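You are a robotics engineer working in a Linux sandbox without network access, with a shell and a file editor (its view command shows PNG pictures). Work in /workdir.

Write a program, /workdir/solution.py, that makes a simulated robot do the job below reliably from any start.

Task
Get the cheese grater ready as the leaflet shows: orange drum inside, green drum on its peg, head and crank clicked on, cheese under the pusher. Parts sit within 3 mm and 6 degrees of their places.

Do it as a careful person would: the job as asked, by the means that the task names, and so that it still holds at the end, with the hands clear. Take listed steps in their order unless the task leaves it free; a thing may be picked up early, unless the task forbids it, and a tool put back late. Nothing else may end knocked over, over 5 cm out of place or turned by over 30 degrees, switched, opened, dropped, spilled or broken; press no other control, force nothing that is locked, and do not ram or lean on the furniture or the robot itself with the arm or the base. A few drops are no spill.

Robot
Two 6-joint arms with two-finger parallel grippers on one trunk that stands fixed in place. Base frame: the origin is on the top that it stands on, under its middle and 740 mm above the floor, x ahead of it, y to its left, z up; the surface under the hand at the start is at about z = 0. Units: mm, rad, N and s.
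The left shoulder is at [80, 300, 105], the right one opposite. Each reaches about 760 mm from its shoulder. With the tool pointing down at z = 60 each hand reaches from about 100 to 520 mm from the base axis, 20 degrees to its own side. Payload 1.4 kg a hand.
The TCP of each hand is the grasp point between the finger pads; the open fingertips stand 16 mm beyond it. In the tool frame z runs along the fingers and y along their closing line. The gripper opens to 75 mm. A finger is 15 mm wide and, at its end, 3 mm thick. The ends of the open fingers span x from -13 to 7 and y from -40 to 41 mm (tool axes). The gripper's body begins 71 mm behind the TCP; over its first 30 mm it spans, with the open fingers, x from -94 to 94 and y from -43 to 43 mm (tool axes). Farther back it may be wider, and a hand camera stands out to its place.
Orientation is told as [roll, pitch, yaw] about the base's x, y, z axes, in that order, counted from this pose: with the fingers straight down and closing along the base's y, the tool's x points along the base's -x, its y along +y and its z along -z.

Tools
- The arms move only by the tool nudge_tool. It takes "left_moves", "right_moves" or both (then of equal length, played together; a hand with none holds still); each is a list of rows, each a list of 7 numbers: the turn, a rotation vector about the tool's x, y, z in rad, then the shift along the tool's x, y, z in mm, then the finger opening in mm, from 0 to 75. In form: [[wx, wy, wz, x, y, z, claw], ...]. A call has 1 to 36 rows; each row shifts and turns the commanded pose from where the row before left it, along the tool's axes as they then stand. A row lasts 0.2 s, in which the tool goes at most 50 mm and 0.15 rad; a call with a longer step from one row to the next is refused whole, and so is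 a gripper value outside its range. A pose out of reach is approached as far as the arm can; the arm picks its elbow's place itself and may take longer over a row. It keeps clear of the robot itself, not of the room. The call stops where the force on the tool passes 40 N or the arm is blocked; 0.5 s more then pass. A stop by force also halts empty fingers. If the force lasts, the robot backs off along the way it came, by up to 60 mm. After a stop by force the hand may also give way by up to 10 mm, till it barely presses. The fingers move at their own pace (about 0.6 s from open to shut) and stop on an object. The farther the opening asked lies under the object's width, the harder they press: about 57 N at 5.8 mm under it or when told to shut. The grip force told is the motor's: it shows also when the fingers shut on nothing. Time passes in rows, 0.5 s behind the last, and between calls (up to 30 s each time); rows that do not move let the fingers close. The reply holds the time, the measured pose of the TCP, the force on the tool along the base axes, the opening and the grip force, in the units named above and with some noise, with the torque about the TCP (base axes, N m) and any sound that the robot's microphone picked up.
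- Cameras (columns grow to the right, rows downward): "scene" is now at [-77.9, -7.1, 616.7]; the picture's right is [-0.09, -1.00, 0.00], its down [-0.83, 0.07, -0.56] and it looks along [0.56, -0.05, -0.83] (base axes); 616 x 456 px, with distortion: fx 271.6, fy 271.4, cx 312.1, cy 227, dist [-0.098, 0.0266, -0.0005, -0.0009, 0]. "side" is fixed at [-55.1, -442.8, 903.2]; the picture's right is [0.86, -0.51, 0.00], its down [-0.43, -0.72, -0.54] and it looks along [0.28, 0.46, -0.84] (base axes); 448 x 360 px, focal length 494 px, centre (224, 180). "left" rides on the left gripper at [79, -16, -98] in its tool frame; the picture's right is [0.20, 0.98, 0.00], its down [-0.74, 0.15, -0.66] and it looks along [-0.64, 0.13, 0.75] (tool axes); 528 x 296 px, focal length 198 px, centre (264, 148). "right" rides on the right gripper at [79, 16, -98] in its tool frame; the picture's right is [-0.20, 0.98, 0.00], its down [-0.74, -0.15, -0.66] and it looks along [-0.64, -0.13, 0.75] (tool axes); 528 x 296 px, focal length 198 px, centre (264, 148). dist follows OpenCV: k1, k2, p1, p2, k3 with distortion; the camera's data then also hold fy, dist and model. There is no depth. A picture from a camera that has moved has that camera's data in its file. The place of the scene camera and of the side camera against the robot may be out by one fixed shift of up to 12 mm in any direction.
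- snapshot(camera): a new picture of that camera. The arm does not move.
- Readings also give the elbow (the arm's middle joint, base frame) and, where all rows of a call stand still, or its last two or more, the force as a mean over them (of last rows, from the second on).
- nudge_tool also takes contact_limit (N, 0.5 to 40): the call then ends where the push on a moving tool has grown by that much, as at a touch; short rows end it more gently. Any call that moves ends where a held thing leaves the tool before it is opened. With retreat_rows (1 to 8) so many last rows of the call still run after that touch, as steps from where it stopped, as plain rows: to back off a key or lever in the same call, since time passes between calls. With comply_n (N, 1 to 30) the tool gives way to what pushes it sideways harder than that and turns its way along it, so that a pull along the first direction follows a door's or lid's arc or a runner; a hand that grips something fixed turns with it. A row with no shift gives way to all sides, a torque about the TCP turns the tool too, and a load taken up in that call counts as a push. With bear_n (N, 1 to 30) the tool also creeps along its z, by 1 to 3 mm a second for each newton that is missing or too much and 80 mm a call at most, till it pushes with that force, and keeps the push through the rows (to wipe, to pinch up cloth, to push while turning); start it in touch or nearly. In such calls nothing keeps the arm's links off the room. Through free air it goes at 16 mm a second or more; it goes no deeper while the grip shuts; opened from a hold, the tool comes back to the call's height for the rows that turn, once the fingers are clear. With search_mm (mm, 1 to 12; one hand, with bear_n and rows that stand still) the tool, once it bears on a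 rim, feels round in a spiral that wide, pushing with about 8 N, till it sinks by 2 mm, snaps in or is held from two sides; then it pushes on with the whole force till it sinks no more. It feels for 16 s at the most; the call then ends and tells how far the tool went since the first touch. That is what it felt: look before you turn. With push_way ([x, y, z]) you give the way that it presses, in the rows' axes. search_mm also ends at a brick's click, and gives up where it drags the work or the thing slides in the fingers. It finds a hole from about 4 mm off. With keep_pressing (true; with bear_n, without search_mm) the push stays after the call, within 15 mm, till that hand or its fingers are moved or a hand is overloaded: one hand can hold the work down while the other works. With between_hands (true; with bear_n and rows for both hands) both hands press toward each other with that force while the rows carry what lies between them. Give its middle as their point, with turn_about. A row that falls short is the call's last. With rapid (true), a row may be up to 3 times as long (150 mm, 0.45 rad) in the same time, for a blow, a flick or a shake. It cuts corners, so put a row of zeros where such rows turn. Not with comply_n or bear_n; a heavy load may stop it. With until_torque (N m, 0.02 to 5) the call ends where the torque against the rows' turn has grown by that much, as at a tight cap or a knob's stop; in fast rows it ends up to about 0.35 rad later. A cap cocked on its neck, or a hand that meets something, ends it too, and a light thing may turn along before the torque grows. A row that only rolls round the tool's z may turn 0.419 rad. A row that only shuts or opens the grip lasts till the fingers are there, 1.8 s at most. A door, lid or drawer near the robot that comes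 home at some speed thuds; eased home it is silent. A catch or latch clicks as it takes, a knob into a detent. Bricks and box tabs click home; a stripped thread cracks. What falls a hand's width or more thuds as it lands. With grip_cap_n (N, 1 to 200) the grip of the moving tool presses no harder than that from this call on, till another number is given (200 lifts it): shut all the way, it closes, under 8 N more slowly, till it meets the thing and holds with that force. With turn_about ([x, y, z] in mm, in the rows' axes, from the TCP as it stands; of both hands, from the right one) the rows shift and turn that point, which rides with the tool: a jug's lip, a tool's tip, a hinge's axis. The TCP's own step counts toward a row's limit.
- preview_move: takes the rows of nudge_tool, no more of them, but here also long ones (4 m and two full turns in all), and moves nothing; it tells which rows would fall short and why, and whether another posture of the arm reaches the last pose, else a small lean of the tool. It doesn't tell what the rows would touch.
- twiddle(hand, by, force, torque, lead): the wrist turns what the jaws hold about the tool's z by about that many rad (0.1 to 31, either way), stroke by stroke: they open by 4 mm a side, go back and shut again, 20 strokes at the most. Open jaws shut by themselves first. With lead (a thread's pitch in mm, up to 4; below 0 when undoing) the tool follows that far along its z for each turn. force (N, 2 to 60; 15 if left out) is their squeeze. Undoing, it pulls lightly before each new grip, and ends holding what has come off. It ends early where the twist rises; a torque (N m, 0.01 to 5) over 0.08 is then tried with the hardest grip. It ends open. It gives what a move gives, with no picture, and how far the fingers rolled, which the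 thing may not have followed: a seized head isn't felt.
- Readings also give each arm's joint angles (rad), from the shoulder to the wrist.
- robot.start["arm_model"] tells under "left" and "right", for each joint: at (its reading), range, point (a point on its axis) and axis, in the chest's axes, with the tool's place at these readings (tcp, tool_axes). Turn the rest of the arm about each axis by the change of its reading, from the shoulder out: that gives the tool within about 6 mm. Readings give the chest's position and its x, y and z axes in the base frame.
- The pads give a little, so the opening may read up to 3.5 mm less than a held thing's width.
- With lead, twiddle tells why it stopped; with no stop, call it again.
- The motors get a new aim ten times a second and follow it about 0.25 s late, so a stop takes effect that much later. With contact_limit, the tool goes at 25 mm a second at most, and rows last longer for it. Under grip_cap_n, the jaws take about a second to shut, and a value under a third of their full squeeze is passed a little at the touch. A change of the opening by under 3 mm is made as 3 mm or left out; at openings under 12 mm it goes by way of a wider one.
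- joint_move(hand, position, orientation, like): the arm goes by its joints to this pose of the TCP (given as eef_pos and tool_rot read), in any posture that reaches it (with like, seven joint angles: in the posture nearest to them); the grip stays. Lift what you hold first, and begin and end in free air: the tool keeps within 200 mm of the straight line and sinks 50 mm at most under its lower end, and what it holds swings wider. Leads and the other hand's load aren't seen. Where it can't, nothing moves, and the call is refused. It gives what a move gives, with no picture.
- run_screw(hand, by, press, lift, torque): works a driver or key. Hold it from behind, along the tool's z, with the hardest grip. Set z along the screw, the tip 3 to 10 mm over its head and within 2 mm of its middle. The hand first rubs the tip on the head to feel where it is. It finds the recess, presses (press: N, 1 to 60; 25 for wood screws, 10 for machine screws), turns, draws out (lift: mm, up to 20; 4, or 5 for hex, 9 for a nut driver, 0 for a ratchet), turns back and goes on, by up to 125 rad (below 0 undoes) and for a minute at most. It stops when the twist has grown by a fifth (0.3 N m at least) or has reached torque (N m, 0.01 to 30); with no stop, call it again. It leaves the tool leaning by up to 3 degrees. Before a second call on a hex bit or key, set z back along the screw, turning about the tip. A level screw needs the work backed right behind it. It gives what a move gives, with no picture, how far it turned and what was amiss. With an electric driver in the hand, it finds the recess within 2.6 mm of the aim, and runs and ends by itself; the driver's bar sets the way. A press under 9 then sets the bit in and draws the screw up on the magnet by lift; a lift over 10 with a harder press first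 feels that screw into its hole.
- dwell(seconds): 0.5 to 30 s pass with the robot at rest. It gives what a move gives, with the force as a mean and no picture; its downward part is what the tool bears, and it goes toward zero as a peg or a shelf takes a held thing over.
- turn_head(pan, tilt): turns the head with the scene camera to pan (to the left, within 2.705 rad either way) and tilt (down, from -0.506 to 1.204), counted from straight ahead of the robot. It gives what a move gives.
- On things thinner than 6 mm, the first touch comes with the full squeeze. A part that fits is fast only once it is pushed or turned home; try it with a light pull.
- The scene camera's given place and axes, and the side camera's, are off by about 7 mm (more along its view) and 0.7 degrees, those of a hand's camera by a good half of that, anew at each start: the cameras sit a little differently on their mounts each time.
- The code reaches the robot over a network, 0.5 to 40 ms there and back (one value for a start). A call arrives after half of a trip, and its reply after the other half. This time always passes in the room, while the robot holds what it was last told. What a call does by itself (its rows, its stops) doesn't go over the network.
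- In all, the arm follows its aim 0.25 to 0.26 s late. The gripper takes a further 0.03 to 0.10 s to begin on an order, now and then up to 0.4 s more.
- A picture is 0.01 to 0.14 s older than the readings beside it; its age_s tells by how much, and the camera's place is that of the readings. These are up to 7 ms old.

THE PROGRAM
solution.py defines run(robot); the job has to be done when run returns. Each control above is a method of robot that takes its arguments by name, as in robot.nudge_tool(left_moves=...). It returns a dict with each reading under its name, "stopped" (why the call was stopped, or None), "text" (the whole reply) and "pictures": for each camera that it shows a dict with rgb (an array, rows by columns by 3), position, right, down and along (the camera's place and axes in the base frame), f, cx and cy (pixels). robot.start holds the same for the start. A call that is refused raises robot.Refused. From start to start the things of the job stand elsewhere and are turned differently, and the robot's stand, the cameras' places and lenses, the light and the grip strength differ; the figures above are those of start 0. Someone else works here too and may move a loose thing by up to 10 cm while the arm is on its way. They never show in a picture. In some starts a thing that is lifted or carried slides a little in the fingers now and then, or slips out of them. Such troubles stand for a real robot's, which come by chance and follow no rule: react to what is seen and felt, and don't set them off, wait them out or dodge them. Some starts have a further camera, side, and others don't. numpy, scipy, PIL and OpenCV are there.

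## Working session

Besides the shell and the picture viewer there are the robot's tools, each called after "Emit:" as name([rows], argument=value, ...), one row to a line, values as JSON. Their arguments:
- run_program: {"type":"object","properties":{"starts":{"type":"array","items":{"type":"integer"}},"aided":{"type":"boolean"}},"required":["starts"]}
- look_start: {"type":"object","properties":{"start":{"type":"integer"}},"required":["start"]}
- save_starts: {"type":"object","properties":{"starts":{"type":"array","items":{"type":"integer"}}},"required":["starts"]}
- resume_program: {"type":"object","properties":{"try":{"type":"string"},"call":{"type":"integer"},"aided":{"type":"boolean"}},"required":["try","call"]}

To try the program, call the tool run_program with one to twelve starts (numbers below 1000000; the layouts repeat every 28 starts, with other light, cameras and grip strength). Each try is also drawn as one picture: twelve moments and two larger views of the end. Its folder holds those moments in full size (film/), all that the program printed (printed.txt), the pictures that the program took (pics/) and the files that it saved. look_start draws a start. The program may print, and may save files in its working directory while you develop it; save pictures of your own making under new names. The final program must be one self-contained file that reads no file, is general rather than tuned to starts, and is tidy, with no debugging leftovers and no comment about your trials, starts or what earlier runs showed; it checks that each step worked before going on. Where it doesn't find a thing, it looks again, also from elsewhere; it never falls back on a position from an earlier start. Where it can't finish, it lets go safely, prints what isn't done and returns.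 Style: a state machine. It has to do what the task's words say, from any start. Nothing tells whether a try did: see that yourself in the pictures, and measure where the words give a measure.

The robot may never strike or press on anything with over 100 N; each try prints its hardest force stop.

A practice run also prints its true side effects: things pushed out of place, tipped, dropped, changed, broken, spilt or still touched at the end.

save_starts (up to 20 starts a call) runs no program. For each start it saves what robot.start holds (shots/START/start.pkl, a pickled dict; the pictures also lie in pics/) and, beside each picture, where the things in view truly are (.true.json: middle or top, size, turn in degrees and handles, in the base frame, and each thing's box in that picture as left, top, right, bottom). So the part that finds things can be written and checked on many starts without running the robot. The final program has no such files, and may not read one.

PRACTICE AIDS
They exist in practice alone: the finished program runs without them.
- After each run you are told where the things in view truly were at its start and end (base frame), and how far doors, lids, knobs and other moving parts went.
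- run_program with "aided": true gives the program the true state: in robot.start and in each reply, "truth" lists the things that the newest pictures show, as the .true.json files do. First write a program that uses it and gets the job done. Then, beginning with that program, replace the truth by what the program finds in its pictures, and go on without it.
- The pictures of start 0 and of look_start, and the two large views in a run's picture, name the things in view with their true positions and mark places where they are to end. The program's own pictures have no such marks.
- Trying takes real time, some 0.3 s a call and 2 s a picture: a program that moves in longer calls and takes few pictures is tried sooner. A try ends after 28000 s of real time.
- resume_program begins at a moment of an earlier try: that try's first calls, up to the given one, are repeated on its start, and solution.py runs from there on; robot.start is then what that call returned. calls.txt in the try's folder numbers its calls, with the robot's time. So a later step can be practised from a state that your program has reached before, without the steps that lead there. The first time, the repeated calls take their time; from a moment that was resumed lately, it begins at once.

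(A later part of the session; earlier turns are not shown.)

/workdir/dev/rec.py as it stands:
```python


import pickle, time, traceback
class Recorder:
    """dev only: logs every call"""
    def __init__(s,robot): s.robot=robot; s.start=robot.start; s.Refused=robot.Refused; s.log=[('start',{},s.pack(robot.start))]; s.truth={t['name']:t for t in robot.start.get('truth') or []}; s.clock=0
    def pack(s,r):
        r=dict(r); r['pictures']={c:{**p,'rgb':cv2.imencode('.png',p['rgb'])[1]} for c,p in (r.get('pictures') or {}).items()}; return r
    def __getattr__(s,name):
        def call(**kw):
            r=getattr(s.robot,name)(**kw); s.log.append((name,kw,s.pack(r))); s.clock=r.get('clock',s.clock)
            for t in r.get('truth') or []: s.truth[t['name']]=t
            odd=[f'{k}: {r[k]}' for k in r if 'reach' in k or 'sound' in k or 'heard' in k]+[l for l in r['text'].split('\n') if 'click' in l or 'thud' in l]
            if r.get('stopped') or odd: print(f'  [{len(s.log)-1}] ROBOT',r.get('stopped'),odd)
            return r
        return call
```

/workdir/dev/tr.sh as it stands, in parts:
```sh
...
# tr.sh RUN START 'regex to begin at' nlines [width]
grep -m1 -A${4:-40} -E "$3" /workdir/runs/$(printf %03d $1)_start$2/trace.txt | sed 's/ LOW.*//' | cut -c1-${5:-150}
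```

```bash
cd /workdir; for s in 2 20 8 9 17; do echo == $s; awk '/^TAKE.*cheese/{n=NR} {l[NR]=$0} END{print l[n]; for(i=n;i<=NR;i++) if(l[i]~/^RELEASE/){r=i;break}; for(i=r-8;i<r+5;i++) print l[i]}' runs/023_start$s/trace.txt | sed 's/ LOW.*//' | grep -v "\] head" | cut -c1-140; grep "END cheese" runs/023_start$s/trace.txt; done
```

```text
== 2
TAKE [383] t=586 cpu=79 cheese right seated=True cost 3.5 w36 at(-8.7 0.0 36.0) z(-0.0 -0.5 -0.9)->(0.2 0.9 -0.5) (339.7 -504.5 29.9)->(271.
  [406] cheese 0.71/144 aside(2.9 2.0 0.0) out 57.6 ang 0.4 TRUE(2.6 -3.0 56.0) err(4.9 5.6 3.3) dyaw -21.6 tilt 0.5/91
  [410] cheese 0.64/113 aside(0.5 -0.2 -0.0) out 55.2 ang 0.7 TRUE(-0.4 -5.0 54.0) err(4.5 5.2 3.0) dyaw 19.5 tilt 1.3/92
  [413] cheese 0.61/81 aside(0.5 -0.6 -0.0) out 42.6 ang 0.9 TRUE(-0.4 -5.0 42.0) err(4.7 5.0 2.6) dyaw 19.0 tilt 1.5/92
  [416] cheese 0.58/61 aside(0.4 -0.6 -0.0) out 35.8 ang 0.8 TRUE(0.6 -5.0 36.0) err(3.7 5.4 1.7) dyaw 10.8 tilt 1.5/92
RELEASE [417] t=637 cpu=83
  [419] claw right 40 -> 39.8 force 0.1
  [420] claw right 58 -> 57.6 force 0.1
  [423] cheese 0.00/0 aside(-0.7 0.2 0.0) out 1.2 ang 1.0 TRUE(0.6 -4.0 0.0) err(2.4 5.6 3.1) dyaw 35.6 tilt 1.7/90
CHOOSE [423] t=644 cpu=83
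  END cheese  aside(-0.7 0.3 0.0) out 1.2 ang 1.0 TRUE(0.6 -4.0 0.0) err(2.9 5.6 2.5) dyaw -35.4 tilt 1.8/90
== 20
TAKE [444] t=704 cpu=79 cheese right seated=True cost 3.4 w36 at(-8.7 0.0 36.0) z(-0.1 0.4 -0.9)->(0.2 0.9 -0.5) (165.1 -221.0 22.0)->(269.2
  [461] cheese 0.88/107 aside(-2.9 -0.4 -0.0) out 71.3 ang 0.5 TRUE(-2.4 -3.0 70.0) err(1.8 3.7 2.2) dyaw 14.6 tilt 1.0/90
  [464] cheese 0.89/108 aside(-0.9 0.4 0.0) out 65.2 ang 1.1 TRUE(-0.4 -2.0 64.0) err(1.7 3.2 2.2) dyaw 18.8 tilt 1.9/90
  [467] cheese 0.80/79 aside(1.5 -1.4 -0.0) out 47.5 ang 0.9 TRUE(1.6 -3.0 47.0) err(2.2 3.2 1.5) dyaw -9.8 tilt 0.4/89
  [470] cheese 0.78/57 aside(-1.6 -1.6 -0.0) out 35.0 ang 0.6 TRUE(-1.4 -3.0 35.0) err(2.1 3.1 1.2) dyaw -17.5 tilt 0.7/89
RELEASE [471] t=744 cpu=82
  [473] claw right 40 -> 39.9 force 0.0
  [474] claw right 58 -> 57.9 force 0.1
  [477] cheese 0.00/0 aside(-2.0 -1.1 -0.0) out 0.4 ang 0.5 TRUE(-1.4 -3.0 0.0) err(1.5 3.9 1.6) dyaw 9.6 tilt 0.8/91
CHOOSE [477] t=750 cpu=83
  END cheese  aside(-1.6 -1.8 0.0) out 0.4 ang 0.5 TRUE(-1.4 -3.0 0.0) err(2.2 3.2 1.1) dyaw 8.9 tilt 0.2/91
== 8
TAKE [469] t=864 cpu=89 cheese right seated=True cost 3.2 w36 at(-8.7 0.0 36.0) z(0.6 -0.5 -0.7)->(0.2 0.9 -0.5) (289.7 -534.4 7.1)->(251.4 
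  [491] cheese 0.83/130 aside(1.2 0.2 0.0) out 64.1 ang 0.5 TRUE(1.5 -4.0 62.0) err(-1.0 2.5 3.1) dyaw 2.1 tilt 1.1/1
  [494] cheese 0.72/92 aside(-0.2 0.0 0.0) out 50.6 ang 0.9 TRUE(-0.5 -4.0 49.0) err(-0.5 2.6 2.7) dyaw 2.5 tilt 0.8/1
  [497] cheese 0.74/63 aside(0.6 0.1 0.0) out 37.2 ang 0.7 TRUE(0.5 -3.0 35.0) err(-1.0 1.9 3.3) dyaw 2.1 tilt 0.6/0
  [500] cheese 0.74/55 aside(0.0 -0.3 -0.0) out 33.1 ang 0.8 TRUE(0.5 -4.0 32.0) err(-1.6 2.8 2.3) dyaw 3.1 tilt 0.6/1
RELEASE [501] t=908 cpu=92
  [503] claw right 40 -> 39.6 force 0.0
  [504] claw right 58 -> 57.5 force 0.0
  [507] cheese 0.00/0 aside(1.2 -0.1 -0.0) out -1.8 ang 0.7 TRUE(0.5 -4.0 0.0) err(-0.3 3.5 -0.7) dyaw 3.0 tilt 0.6/2
CHOOSE [507] t=914 cpu=93
  END cheese  aside(1.2 -0.1 -0.0) out -1.8 ang 0.8 TRUE(0.5 -4.0 0.0) err(-0.3 2.9 -0.9) dyaw 2.1 tilt 1.1/2
== 9
TAKE [497] t=819 cpu=89 cheese right seated=True cost 4.5 w36 at(-6.4 0.0 38.7) z(0.6 -0.2 -0.8)->(0.1 0.7 -0.7) (367.9 -341.9 12.7)->(286.2
  [522] cheese 0.80/78 aside(-0.3 -2.0 -0.1) out 39.2 ang 0.4 TRUE(0.6 -5.0 39.0) err(5.6 7.2 2.2) dyaw -0.6 tilt 1.8/1
  [525] cheese 0.77/72 aside(0.3 -2.0 -0.1) out 36.7 ang 0.3 TRUE(0.6 -4.0 36.0) err(6.5 6.0 2.6) dyaw -0.7 tilt 1.8/1
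  [528] cheese 0.78/70 aside(1.5 -1.4 -0.1) out 36.5 ang 0.3 TRUE(1.6 -4.0 36.0) err(6.5 6.6 2.5) dyaw -0.8 tilt 1.8/2
  [531] cheese 0.81/67 aside(1.5 -1.4 -0.1) out 34.9 ang 0.4 TRUE(1.6 -4.0 35.0) err(6.4 6.7 1.8) dyaw -0.8 tilt 1.7/2
RELEASE [532] t=859 cpu=93
  [534] claw right 40 -> 39.7 force 0.1
  [535] claw right 58 -> 57.5 force 0.2
  [538] cheese 0.33/12 aside(2.7 -1.1 -0.1) out -0.4 ang 0.3 TRUE(1.6 -4.0 0.0) err(7.2 8.0 1.6) dyaw 1.0 tilt 1.7/2
CHOOSE [538] t=864 cpu=93
  END cheese  aside(2.8 -1.1 -0.0) out -0.4 ang 0.3 TRUE(2.5 -3.0 0.0) err(6.1 8.6 1.9) dyaw 0.2 tilt 0.7/2
== 17
TAKE [332] t=495 cpu=64 cheese right seated=True cost 3.4 w36 at(-8.7 0.0 36.0) z(0.1 0.5 -0.9)->(0.9 0.0 -0.5) (442.8 -279.6 29.4)->(283.2 
  [361] cheese 0.78/56 aside(-0.4 -0.2 0.0) out 36.5 ang 0.4 TRUE(-0.1 -0.8 36.0) err(1.9 4.6 0.2) dyaw -1.9 tilt 1.9/90
  [364] cheese 0.79/56 aside(0.1 0.4 -0.0) out 36.7 ang 0.3 TRUE(-0.1 -0.8 37.0) err(2.1 5.0 -0.7) dyaw -4.5 tilt 1.8/90
  [367] cheese 0.82/56 aside(-0.3 0.6 0.0) out 36.1 ang 0.2 TRUE(-0.1 0.2 36.0) err(1.4 4.2 -0.4) dyaw -4.9 tilt 1.7/90
  [370] cheese 0.77/57 aside(-0.4 0.3 0.0) out 36.4 ang 0.4 TRUE(-1.1 -0.8 37.0) err(2.0 4.9 -1.2) dyaw -16.0 tilt 1.6/91
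RELEASE [371] t=537 cpu=68
  [373] claw right 40 -> 39.6 force 0.0
  [374] claw right 58 -> 57.8 force 0.1
  [377] cheese 0.00/0 aside(-0.5 0.2 0.0) out 2.2 ang 0.4 TRUE(-2.1 0.2 0.0) err(2.0 3.9 1.7) dyaw -20.2 tilt 1.3/91
CHOOSE [377] t=543 cpu=68
  END cheese  aside(-0.5 0.2 0.0) out 2.2 ang 0.5 TRUE(-1.1 0.2 0.0) err(2.0 4.6 2.0) dyaw 29.2 tilt 1.0/90
```

```bash
cd /workdir; ls; wc -l p/*; cat dev/build.sh
```

```text
__pycache__
dev
p
pics
runs
shots
solution.py
src
start0
    20 p/00_head.py
   176 p/10_geometry.py
   355 p/20_shapes.py
   119 p/30_body.py
   100 p/40_pictures.py
   253 p/45_world.py
   144 p/50_finding.py
   150 p/60_space.py
   249 p/65_plans.py
   285 p/70_skills.py
   147 p/80_job.py
     2 p/90_run.py
  2000 total
#!/bin/bash
# build.sh [final]
cd /workdir; cat p/*.py > solution.py
[ "$1" = final ] || cat dev/rec.py dev/tail.py >> solution.py
python3 -m py_compile solution.py && wc -l solution.py
```

```bash
cd /workdir; cat p/70_skills*
```

```text
# ---------------------------------------------------------------- looking and moving


class Observer(Body):
    """The robot with its picture of the world."""

    def __init__(self, robot):
        super().__init__(robot)
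        self.world, self.doubted, self.locked = World(self.fixed_cameras), set(), set()
        self.world.follow(self.postures())

    def send(self, rows, **options):
        try:
            super().send(rows, **options)
        finally:
            self.world.follow(self.postures())
            held = {name for name in self.world.local if self.world.parent[name] in HANDS}
            if "snap" in self.heard or "click" in self.heard:
                self.locked |= held
            elif "pop" in self.heard:
                self.locked -= held

    def misses(self, name, score, least):
        """Whether too few of a part's edges were found. One that sits in another part may be hidden by it."""
        return score.share < least and (score.count > 40 or self.world.parent[name] not in SHAPES)

    def look(self, cameras, watched=()):
        """Brings the world up to date. The watched parts have to be seen where they are thought to be."""
        for again in (False, True):
            pictures = self.pictures(self.gains if again else cameras)
            self.world.follow(self.postures())
            for name in watched:
                if again and self.world.parent[name] in HANDS:
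                    locate_in_hand(self.world, pictures, name)
            scores = self.world.update(pictures, watched)
            self.doubted -= {name for name, score in scores.items() if score.share > FAIR_FIT}
            self.doubted |= {name for name in scores.keys() & SEATS if scores[name].count > 40 and scores[name].share < 0.2}
            lost = [name for name in watched if self.misses(name, scores[name], POOR_FIT)]
            if not lost:
                return
        self.doubted.update(lost)
        raise Trouble(f"the {lost[0]} is not where it was")

    def trim(self, hand):
        """After a move through free air: allows for what the joints fell short by."""
        arm = self.arms[hand]
        arm.trim = np.clip(arm.trim + 0.6 * (arm.goal - arm.q), -0.06, 0.06)

    def travel(self, hand, q, floor=0.0):
        arm, space = self.arms[hand], Space(self.world, hand)
        space.floor = max(space.floor, floor)
        corners = [arm.q, *space.route(arm.q, q, max(arm.width, arm.claw))]
        arm.trim = np.zeros(6)
        self.play({hand: np.vstack([paced(hand, leg, 0.8 if len(space.load) else 1) for leg in zip(corners, corners[1:])])})
        self.trim(hand)

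    def joints(self, hand, tools):
        q = Space(self.world, hand).joints_leaning(tools)
        if joint_room(q).min() < -0.03:
            raise Trouble(f"a pose is out of the {hand} arm's reach")
        return np.clip(q, JOINT_LOW + 0.015, JOINT_HIGH - 0.015)

    def glide(self, hand, tool, speed=0.35, touch=False):
        """Takes the tool to a pose in a straight line."""
        arm, now = self.arms[hand], self.world.pose(hand)
        step = to_step(inv(now) @ tool)
        corners = self.joints(hand, np.array([now @ from_step(step * share) for share in np.linspace(0, 1, 6)]))
        self.play({hand: paced(hand, corners, speed)})
        if not touch:
            self.trim(hand)

    def draw(self, hand, offset, speed):
        """Shifts the tool by an offset, or by as much of it as is free and within reach."""
        space, tools = Space(self.world, hand), shift(np.outer(np.linspace(0, 1, 13), offset)) @ self.world.pose(hand)
        q = space.joints_leaning(tools)
        room = space.clearance(q, self.arms[hand].width)
        free = (joint_room(q) > -0.02) & (room > min(0, room[0]) - 3)
        self.glide(hand, tools[np.cumprod(free[1:]).sum()], speed)

    def park(self, hand):
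        if abs(self.arms[hand].q - PARKED * MIRROR[hand]).max() > 0.1:
            self.travel(hand, PARKED * MIRROR[hand])

    def overview(self, variant):
        """Pictures of the whole table from all cameras; each variant looks from other places."""
        pictures, rng = [], np.random.default_rng(variant)
        for hand in HANDS:
            self.park(hand)
        for hand in HANDS:
            for k, q in enumerate(OVERVIEWS * MIRROR[hand]):
                q = np.clip(q + rng.normal(size=6) * 40 * min(variant, 1) / JOINT_LEVERS, JOINT_LOW + 0.1, JOINT_HIGH - 0.1)
                if Space(self.world, hand).clearance(q[None], OPEN)[0] > 14:
                    self.arms[hand].claw = 14 if 0 < k < len(OVERVIEWS) - 1 else OPEN
                    with suppress(NoWay):
                        self.travel(hand, q, TALLEST_PART)
                        pictures += self.pictures([hand])
            self.park(hand)
        return pictures + self.pictures(self.fixed_cameras)

    def refresh(self, pictures):
        """Checks all things against an overview and searches it for those that have moved or are missing."""
        world = self.world
        scores = world.update(pictures, list(world.local.keys() - SCENERY))
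        for name in SHAPES:
            if name in world.local.keys() - self.locked - {"leaflet"}:
                if self.misses(name, scores[name], POOR_FIT if world.parent[name] else FAIR_FIT):
                    world.forget(name)
        for name in SHAPES:
            if name not in world.local and not world.parent.get(name) and locate(world, pictures, name):
                world.accept(world.fit(pictures, world.family(name), first=0.3)[0])
                if name in SEATS and in_seat(world, name):
                    world.attach(name, SEATS[name].host)
        self.doubted = set()


# ---------------------------------------------------------------- handling the parts


class Worker(Observer):
    def tool_for(self, move, T):
        """The tool's pose that puts the held part at T, with the hand turned about as planned."""
        held = inv(self.world.pose(move.hand)) @ self.world.pose(move.name)
        return SHAPES[move.name].twin_near(T, move.target @ move.grip.pose @ held) @ inv(held)

    def grip(self, move):
        """Brings the open fingers round a part by eye and shuts them."""
        name, hand, arm, shape = move.name, move.hand, self.arms[move.hand], SHAPES[move.name]

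        def aim():
            if np.any(np.array(shape.mismatch(self.world.pose(name), move.source)) > (15, 0.2)):
                raise Trouble(f"the {name} has moved")
            return shape.twin_near(self.world.pose(name), move.source) @ move.grip.pose

        arm.claw = move.grip.opening
        self.travel(hand, self.joints(hand, aim() @ BACK))
        for back, leeway in ((BACK, (6, 3, 10)), (SAME, (2, 1.2, 2))):
            for attempt in range(4):
                if attempt or back is BACK:
                    self.look([hand], [name])
                if (abs(inv(aim() @ back) @ self.world.pose(hand))[:3, 3] < leeway).all():
                    break
                self.glide(hand, aim() @ back)
        if (abs(inv(aim()) @ self.world.pose(hand))[:3, 3] > (6, 4, 6)).any():
            raise Trouble(f"the fingers do not get round the {name}")
        self.set_claw(hand, 0, shape.squeeze)
        self.world.loosen(name, spread(1.5 * DEG, 1))
        if abs(arm.width - move.grip.width) > min(5, 0.7 * move.grip.width):
            raise Trouble(f"the fingers missed the {name}")
        self.world.attach(name, hand)

    def carries(self, move):
        return self.world.carrier(move.name) == move.hand and self.arms[move.hand].width > 0.4 * move.grip.width

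    def lift(self, move):
        """Takes up the gripped part's weight and raises it, or draws it out of its seat."""
        name, hand, arm = move.name, move.hand, self.arms[move.hand]
        up = Z * max(0, LIFT + move.source[2, 3] - SHAPES[name].twin_near(self.world.pose(name), move.source)[2, 3])
        if name in SEATS and in_seat(self.world, name, 15):
            up = way_out(name, place_of(self.world, name)) * (SEATS[name].depth + SEATS[name].lead - standing_out(self.world, name)[1])
        arm.force, arm.force_at = Z * SHAPES[name].weight, apply(self.world.local[name], SHAPES[name].mesh.centre)
        self.draw(hand, up, 0.25)
        self.world.loosen(name, spread(DEG, 0.5) * max(1, SHAPES[name].weight / 2))

    def put_down(self, move):
        """Lowers the held part, which hangs over its target, till it stands there."""
        for height, speed in ((10, 0.35), (-2.5, 0.12)):
            with suppress(Trouble):
                self.look([move.hand], [move.name])
            self.glide(move.hand, self.tool_for(move, shift(0, 0, height) @ move.target), speed, touch=height < 0)

    def sink(self, hand):
        """Lowers the hand till its load meets what lies below."""
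        space, drops = Space(self.world, hand), np.arange(0, 400, 2)
        touching = space.gaps(apply(shift(np.outer(drops, -Z)) @ self.world.pose(hand), space.load[:, :3]), 0).min(1) < 0
        self.draw(hand, -Z * drops[touching.argmax()], 0.15)

    def relax(self, hands):
        """Takes the push off the hands and lets them rest where they are."""
        for hand in hands:
            self.arms[hand].force = Z * sum(SHAPES[name].weight for name in self.world.local if self.world.carrier(name) == hand)
        self.play({hand: [self.arms[hand].q] for hand in hands})

    def let_go(self, move):
        self.world.attach(move.name, SEATS[move.name].host if move.seated and in_seat(self.world, move.name) else None)
        self.relax([move.hand])
        for opening in (min(move.grip.width + 4, move.grip.opening), move.grip.opening):
            self.set_claw(move.hand, opening)
        self.world.loosen(move.name, spread(2 * DEG, 1.5))
        self.draw(move.hand, -STAND_OFF * self.world.pose(move.hand)[:3, 2], 0.4)

    def carry_stand(self, move, track):
        """Carries the stand low along a track, holding it level, and sets it down at its end."""
        self.glide(move.hand, self.tool_for(move, shift(0, 0, STAND_LIFT) @ track[0]), 0.25)
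        self.look([move.hand], ["stand"])
        tools = [self.tool_for(move, shift(0, 0, STAND_LIFT) @ T) for T in track]
        self.play({move.hand: paced(move.hand, self.joints(move.hand, np.array([self.world.pose(move.hand), *tools])), 0.7)})
        self.trim(move.hand)
        self.put_down(move)

    def tool_at_seat(self, move, distance):
        place = place_of(self.world, move.name)
        return self.tool_for(move, shift(way_out(move.name, place) * distance) @ place)

    def approach_seat(self, move, watch):
        """Brings the held part before its seat, and the other hand's camera beside it; returns the cameras to go by."""
        seat, hand, other = SEATS[move.name], move.hand, OTHER[move.hand]
        self.travel(hand, self.joints(hand, self.tool_at_seat(move, seat.depth + seat.lead)))
        self.world.shake(move.name, CREEP, 1)
        if watch:
            place, end = place_of(self.world, move.name), self.tool_at_seat(move, seat.short)
            out = way_out(move.name, place)
            mouth = apply(place, seat.tip) + out * (seat.depth + 15)
            own = unit(mouth - (end @ CAMERA[hand])[:3, 3])
            busy = Space(self.world, hand).joints(np.array([end, end @ BACK]))
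            view = plan_view(self.world, other, mouth, [out, own - out * (own @ out)], busy)
            if view is not None:
                self.arms[other].claw = OPEN
                with suppress(NoWay):
                    self.travel(other, view)

    def line_up(self, move):
        """Brings the held part just before the mouth of its seat, by eye."""
        seat = SEATS[move.name]
        for gap in (12, 9, 7, 6, 6):
            self.glide(move.hand, self.tool_at_seat(move, seat.depth + gap), 0.2)
            self.look(HANDS, [move.name, seat.host])
            aside, out = standing_out(self.world, move.name)
            if norm(aside) < seat.slack and out < seat.depth + 11:
                break

    def push(self, move, force, brace):
        """Sets the force with which the held part is pushed toward its seat, and with which a bracing hand pushes back."""
        T, shape, tip = self.world.pose(move.name), SHAPES[move.name], SEATS[move.name].tip
        out = way_out(move.name, place_of(self.world, move.name))
        point = apply(T, tip) + out * (out @ T[:3, :3] @ (shape.mesh.centre - tip))
        forces = {move.hand: Z * shape.weight - out * force, **({brace.hand: out * (force + 1)} if brace else {})}
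        for hand, value in forces.items():
            self.arms[hand].force, self.arms[hand].force_at = value, apply(inv(self.world.pose(hand)), point)

    def wiggle(self, move, tool, radius):
        """Circles the held part across its way in, and twists it a little, about a pose of the tool."""
        tip, out = apply(self.world.pose(move.name), SEATS[move.name].tip), way_out(move.name, place_of(self.world, move.name))
        t = np.linspace(0, 1, 34)
        steps = np.c_[np.outer(np.sin(17 * t) * 0.7 * DEG, out), apply(aligning(Z, out) @ turn("z", 24 * t), X)]
        steps *= np.interp(t, (0, 0.85, 1), (0, radius, 0))[:, None]
        self.play({move.hand: self.joints(move.hand, np.array([about(tip, from_step(step)) @ tool for step in steps]))})

    def feed(self, move, brace=None):
        """Slides the lined-up part in step by step. Where it sticks, it is wiggled and pushed harder.

        Tells whether it has got home or, if it is to slide home by its own weight, well into its seat.
        """
        name, seat = move.name, SEATS[move.name]
        (aside, out), stride, force, stalls = standing_out(self.world, name), 13, 0, 0
        while stalls < 3:
            entered = out < seat.depth - 4
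            goal = max(out - stride, min(out - 1, seat.short - 2 * (seat.push > 0)))
            tool = shift(aside * (entered and seat.push > 0)) @ self.tool_at_seat(move, goal)
            self.push(move, force, brace)
            self.glide(move.hand, tool, 0.12, touch=True)
            if stride < 5 and name not in self.locked:
                self.wiggle(move, tool, 1.5 if entered else 3 + stalls)
            self.world.shake(name, CREEP, force / 10)
            self.look(HANDS, [name, seat.host])
            before, (aside, out) = out, standing_out(self.world, name)
            if name in self.locked if name in CLICK_ON else out < seat.short + 1:
                return True
            if norm(aside) > 6:
                return False
            stride, most = (13 if out < goal + 2 and not force else 3), seat.push if entered else min(seat.push, 4)
            if out > before - 1.2:
                force, stalls = min(most, 1.4 * force + 2.5), stalls + (force >= most)
        return out < (seat.short + 3 if seat.push else seat.depth - 7)

    def insert(self, move, brace):
        self.look(HANDS, [move.name, SEATS[move.name].host])
        for _ in range(4):
            self.line_up(move)
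            home = self.feed(move, brace)
            self.relax([each.hand for each in (move, brace) if each])
            if home:
                return
        raise Trouble(f"the {move.name} does not go home")
```

```bash
cd /workdir; cat p/80_job* p/90_run*
```

```text
# ---------------------------------------------------------------- the job

MOST_TROUBLES, MOST_MOVES = 14, 45


class Job:
    """The state machine: each state does its work and returns the next state."""

    def __init__(self, robot):
        self.worker = Worker(robot)
        self.move = self.brace = self.stand_plan = None
        self.placed, self.shunned = set(), {name: [] for name in SHAPES}
        self.troubles = self.moves = self.searches = 0

    @property
    def world(self):
        return self.worker.world

    def run(self):
        state = self.rise
        while state:
            try:
                state = state()
            except Trouble as trouble:
                self.troubles += 1
                print(f"{state.__name__}: {trouble}")
                state = self.recover if self.troubles < MOST_TROUBLES + 3 else self.report

    def is_done(self, name):
        """Whether a part sits in its place. One that has been put there is taken up again only if it is clearly off."""
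        if name in self.worker.locked:
            return True
        if not in_seat(self.world, name) or name in CLICK_ON.keys() - self.placed:
            return False
        aside, out = standing_out(self.world, name)
        angle = SHAPES[name].mismatch(self.world.pose(name), place_of(self.world, name))[1]
        return out < 12 if name == "cheese" else norm(aside) < 4 and out < 3.5 and angle < 6 * DEG

    def rise(self):
        """Lifts both hands straight up from between the things, leaning them outward to reach the height."""
        paths = {}
        for hand, arm in self.worker.arms.items():
            T = forward(hand, arm.q)
            axis = unit(cross(T[:3, 3] - BASE[hand][:3, 3], Z))
            tools = [shift(0, 0, z) @ about(T[:3, 3], from_step([*(axis * z / 400), 0, 0, 0])) @ T for z in range(0, 121, 30)]
            paths[hand] = paced(hand, inverse(hand, np.array(tools)))
        self.worker.play(paths)
        return self.survey

    def survey(self):
        pictures = self.worker.overview(self.searches)
        if "stand" in self.world.local:
            self.worker.refresh(pictures)
        else:
            self.worker.world = find_everything(self.worker.fixed_cameras, pictures)
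        missing = SHAPES.keys() - self.world.local.keys()
        self.searches = self.searches + 1 if missing else 0
        if missing:
            raise Trouble("not found: " + ", ".join(sorted(missing)))
        return self.choose

    def choose(self):
        """Decides on the next pick and place."""
        todo = [name for name in SEATS if not self.is_done(name)]
        self.move, self.moves = None, self.moves + 1
        if not todo or self.moves > MOST_MOVES:
            return self.finish
        if self.worker.doubted:
            return self.survey
        if "head" in todo and site_cost(self.world, self.world.pose("stand")) > 3:
            self.stand_plan = plan = plan_stand(self.world)
            self.move = plan.move
            if plan.blockers:
                self.move = plan_move(self.world, plan.blockers[0], self.shunned[plan.blockers[0]], plan)
        else:
            self.move = plan_move(self.world, todo[0], self.shunned[todo[0]])
        return self.take

    def take(self):
        self.worker.park(OTHER[self.move.hand])
        self.worker.grip(self.move)
        self.worker.lift(self.move)
        self.worker.look([self.move.hand], [self.move.name])
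        return self.fit if self.move.seated else self.set_aside

    def set_aside(self):
        worker, move = self.worker, self.move
        if move.name == "stand":
            worker.carry_stand(move, self.stand_plan.track)
        else:
            worker.travel(move.hand, worker.joints(move.hand, worker.tool_for(move, shift(0, 0, LIFT) @ move.target)))
            worker.put_down(move)
        return self.release

    def fit(self):
        worker, move = self.worker, self.move
        if CLICK_ON.get(move.name):
            self.brace = plan_brace(self.world, CLICK_ON[move.name], OTHER[move.hand])
            worker.grip(self.brace)
        worker.approach_seat(move, watch=not self.brace)
        worker.insert(move, self.brace)
        self.placed.add(move.name)
        return self.release

    def release(self):
        worker, move = self.worker, self.move
        worker.let_go(move)
        self.move = None
        if self.brace:
            worker.feed(self.brace)
            worker.let_go(self.brace)
            self.brace = None
        if move.seated:
            self.world.local[move.name] = shift(-SEATS[move.name].out * SEATS[move.name].short) @ self.world.local[move.name]
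        worker.look(HANDS, [move.name])
        return self.choose

    def recover(self):
        """Frees the hands after trouble. A part that is still held goes back to its old place, or else straight down."""
        worker, move, brace = self.worker, self.move, self.brace
        worker.relax(HANDS)
        if brace:
            self.brace = None
            worker.let_go(brace)
        if move:
            self.shunned[move.name].append((move.hand, move.grip))
            if worker.carries(move) and not (move.seated and self.is_done(move.name)):
                if move.name in SEATS and move.target is not move.source and move.source[2, 3] < 90:
                    self.move = move._replace(target=move.source, seated=False)
                    worker.lift(move)
                    return self.set_aside
                with suppress(Trouble):
                    worker.sink(move.hand)
            self.move = None
            worker.let_go(move)
        return self.survey if self.troubles < MOST_TROUBLES else self.finish

    def finish(self):
        for hand in HANDS:
            self.worker.park(hand)
        return self.report

    def report(self):
        todo = [name for name in SEATS if not self.is_done(name)]
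        print("Not done: " + ", ".join(todo) if todo else "The grater is ready.")


def run(robot):
    Job(robot).run()
```

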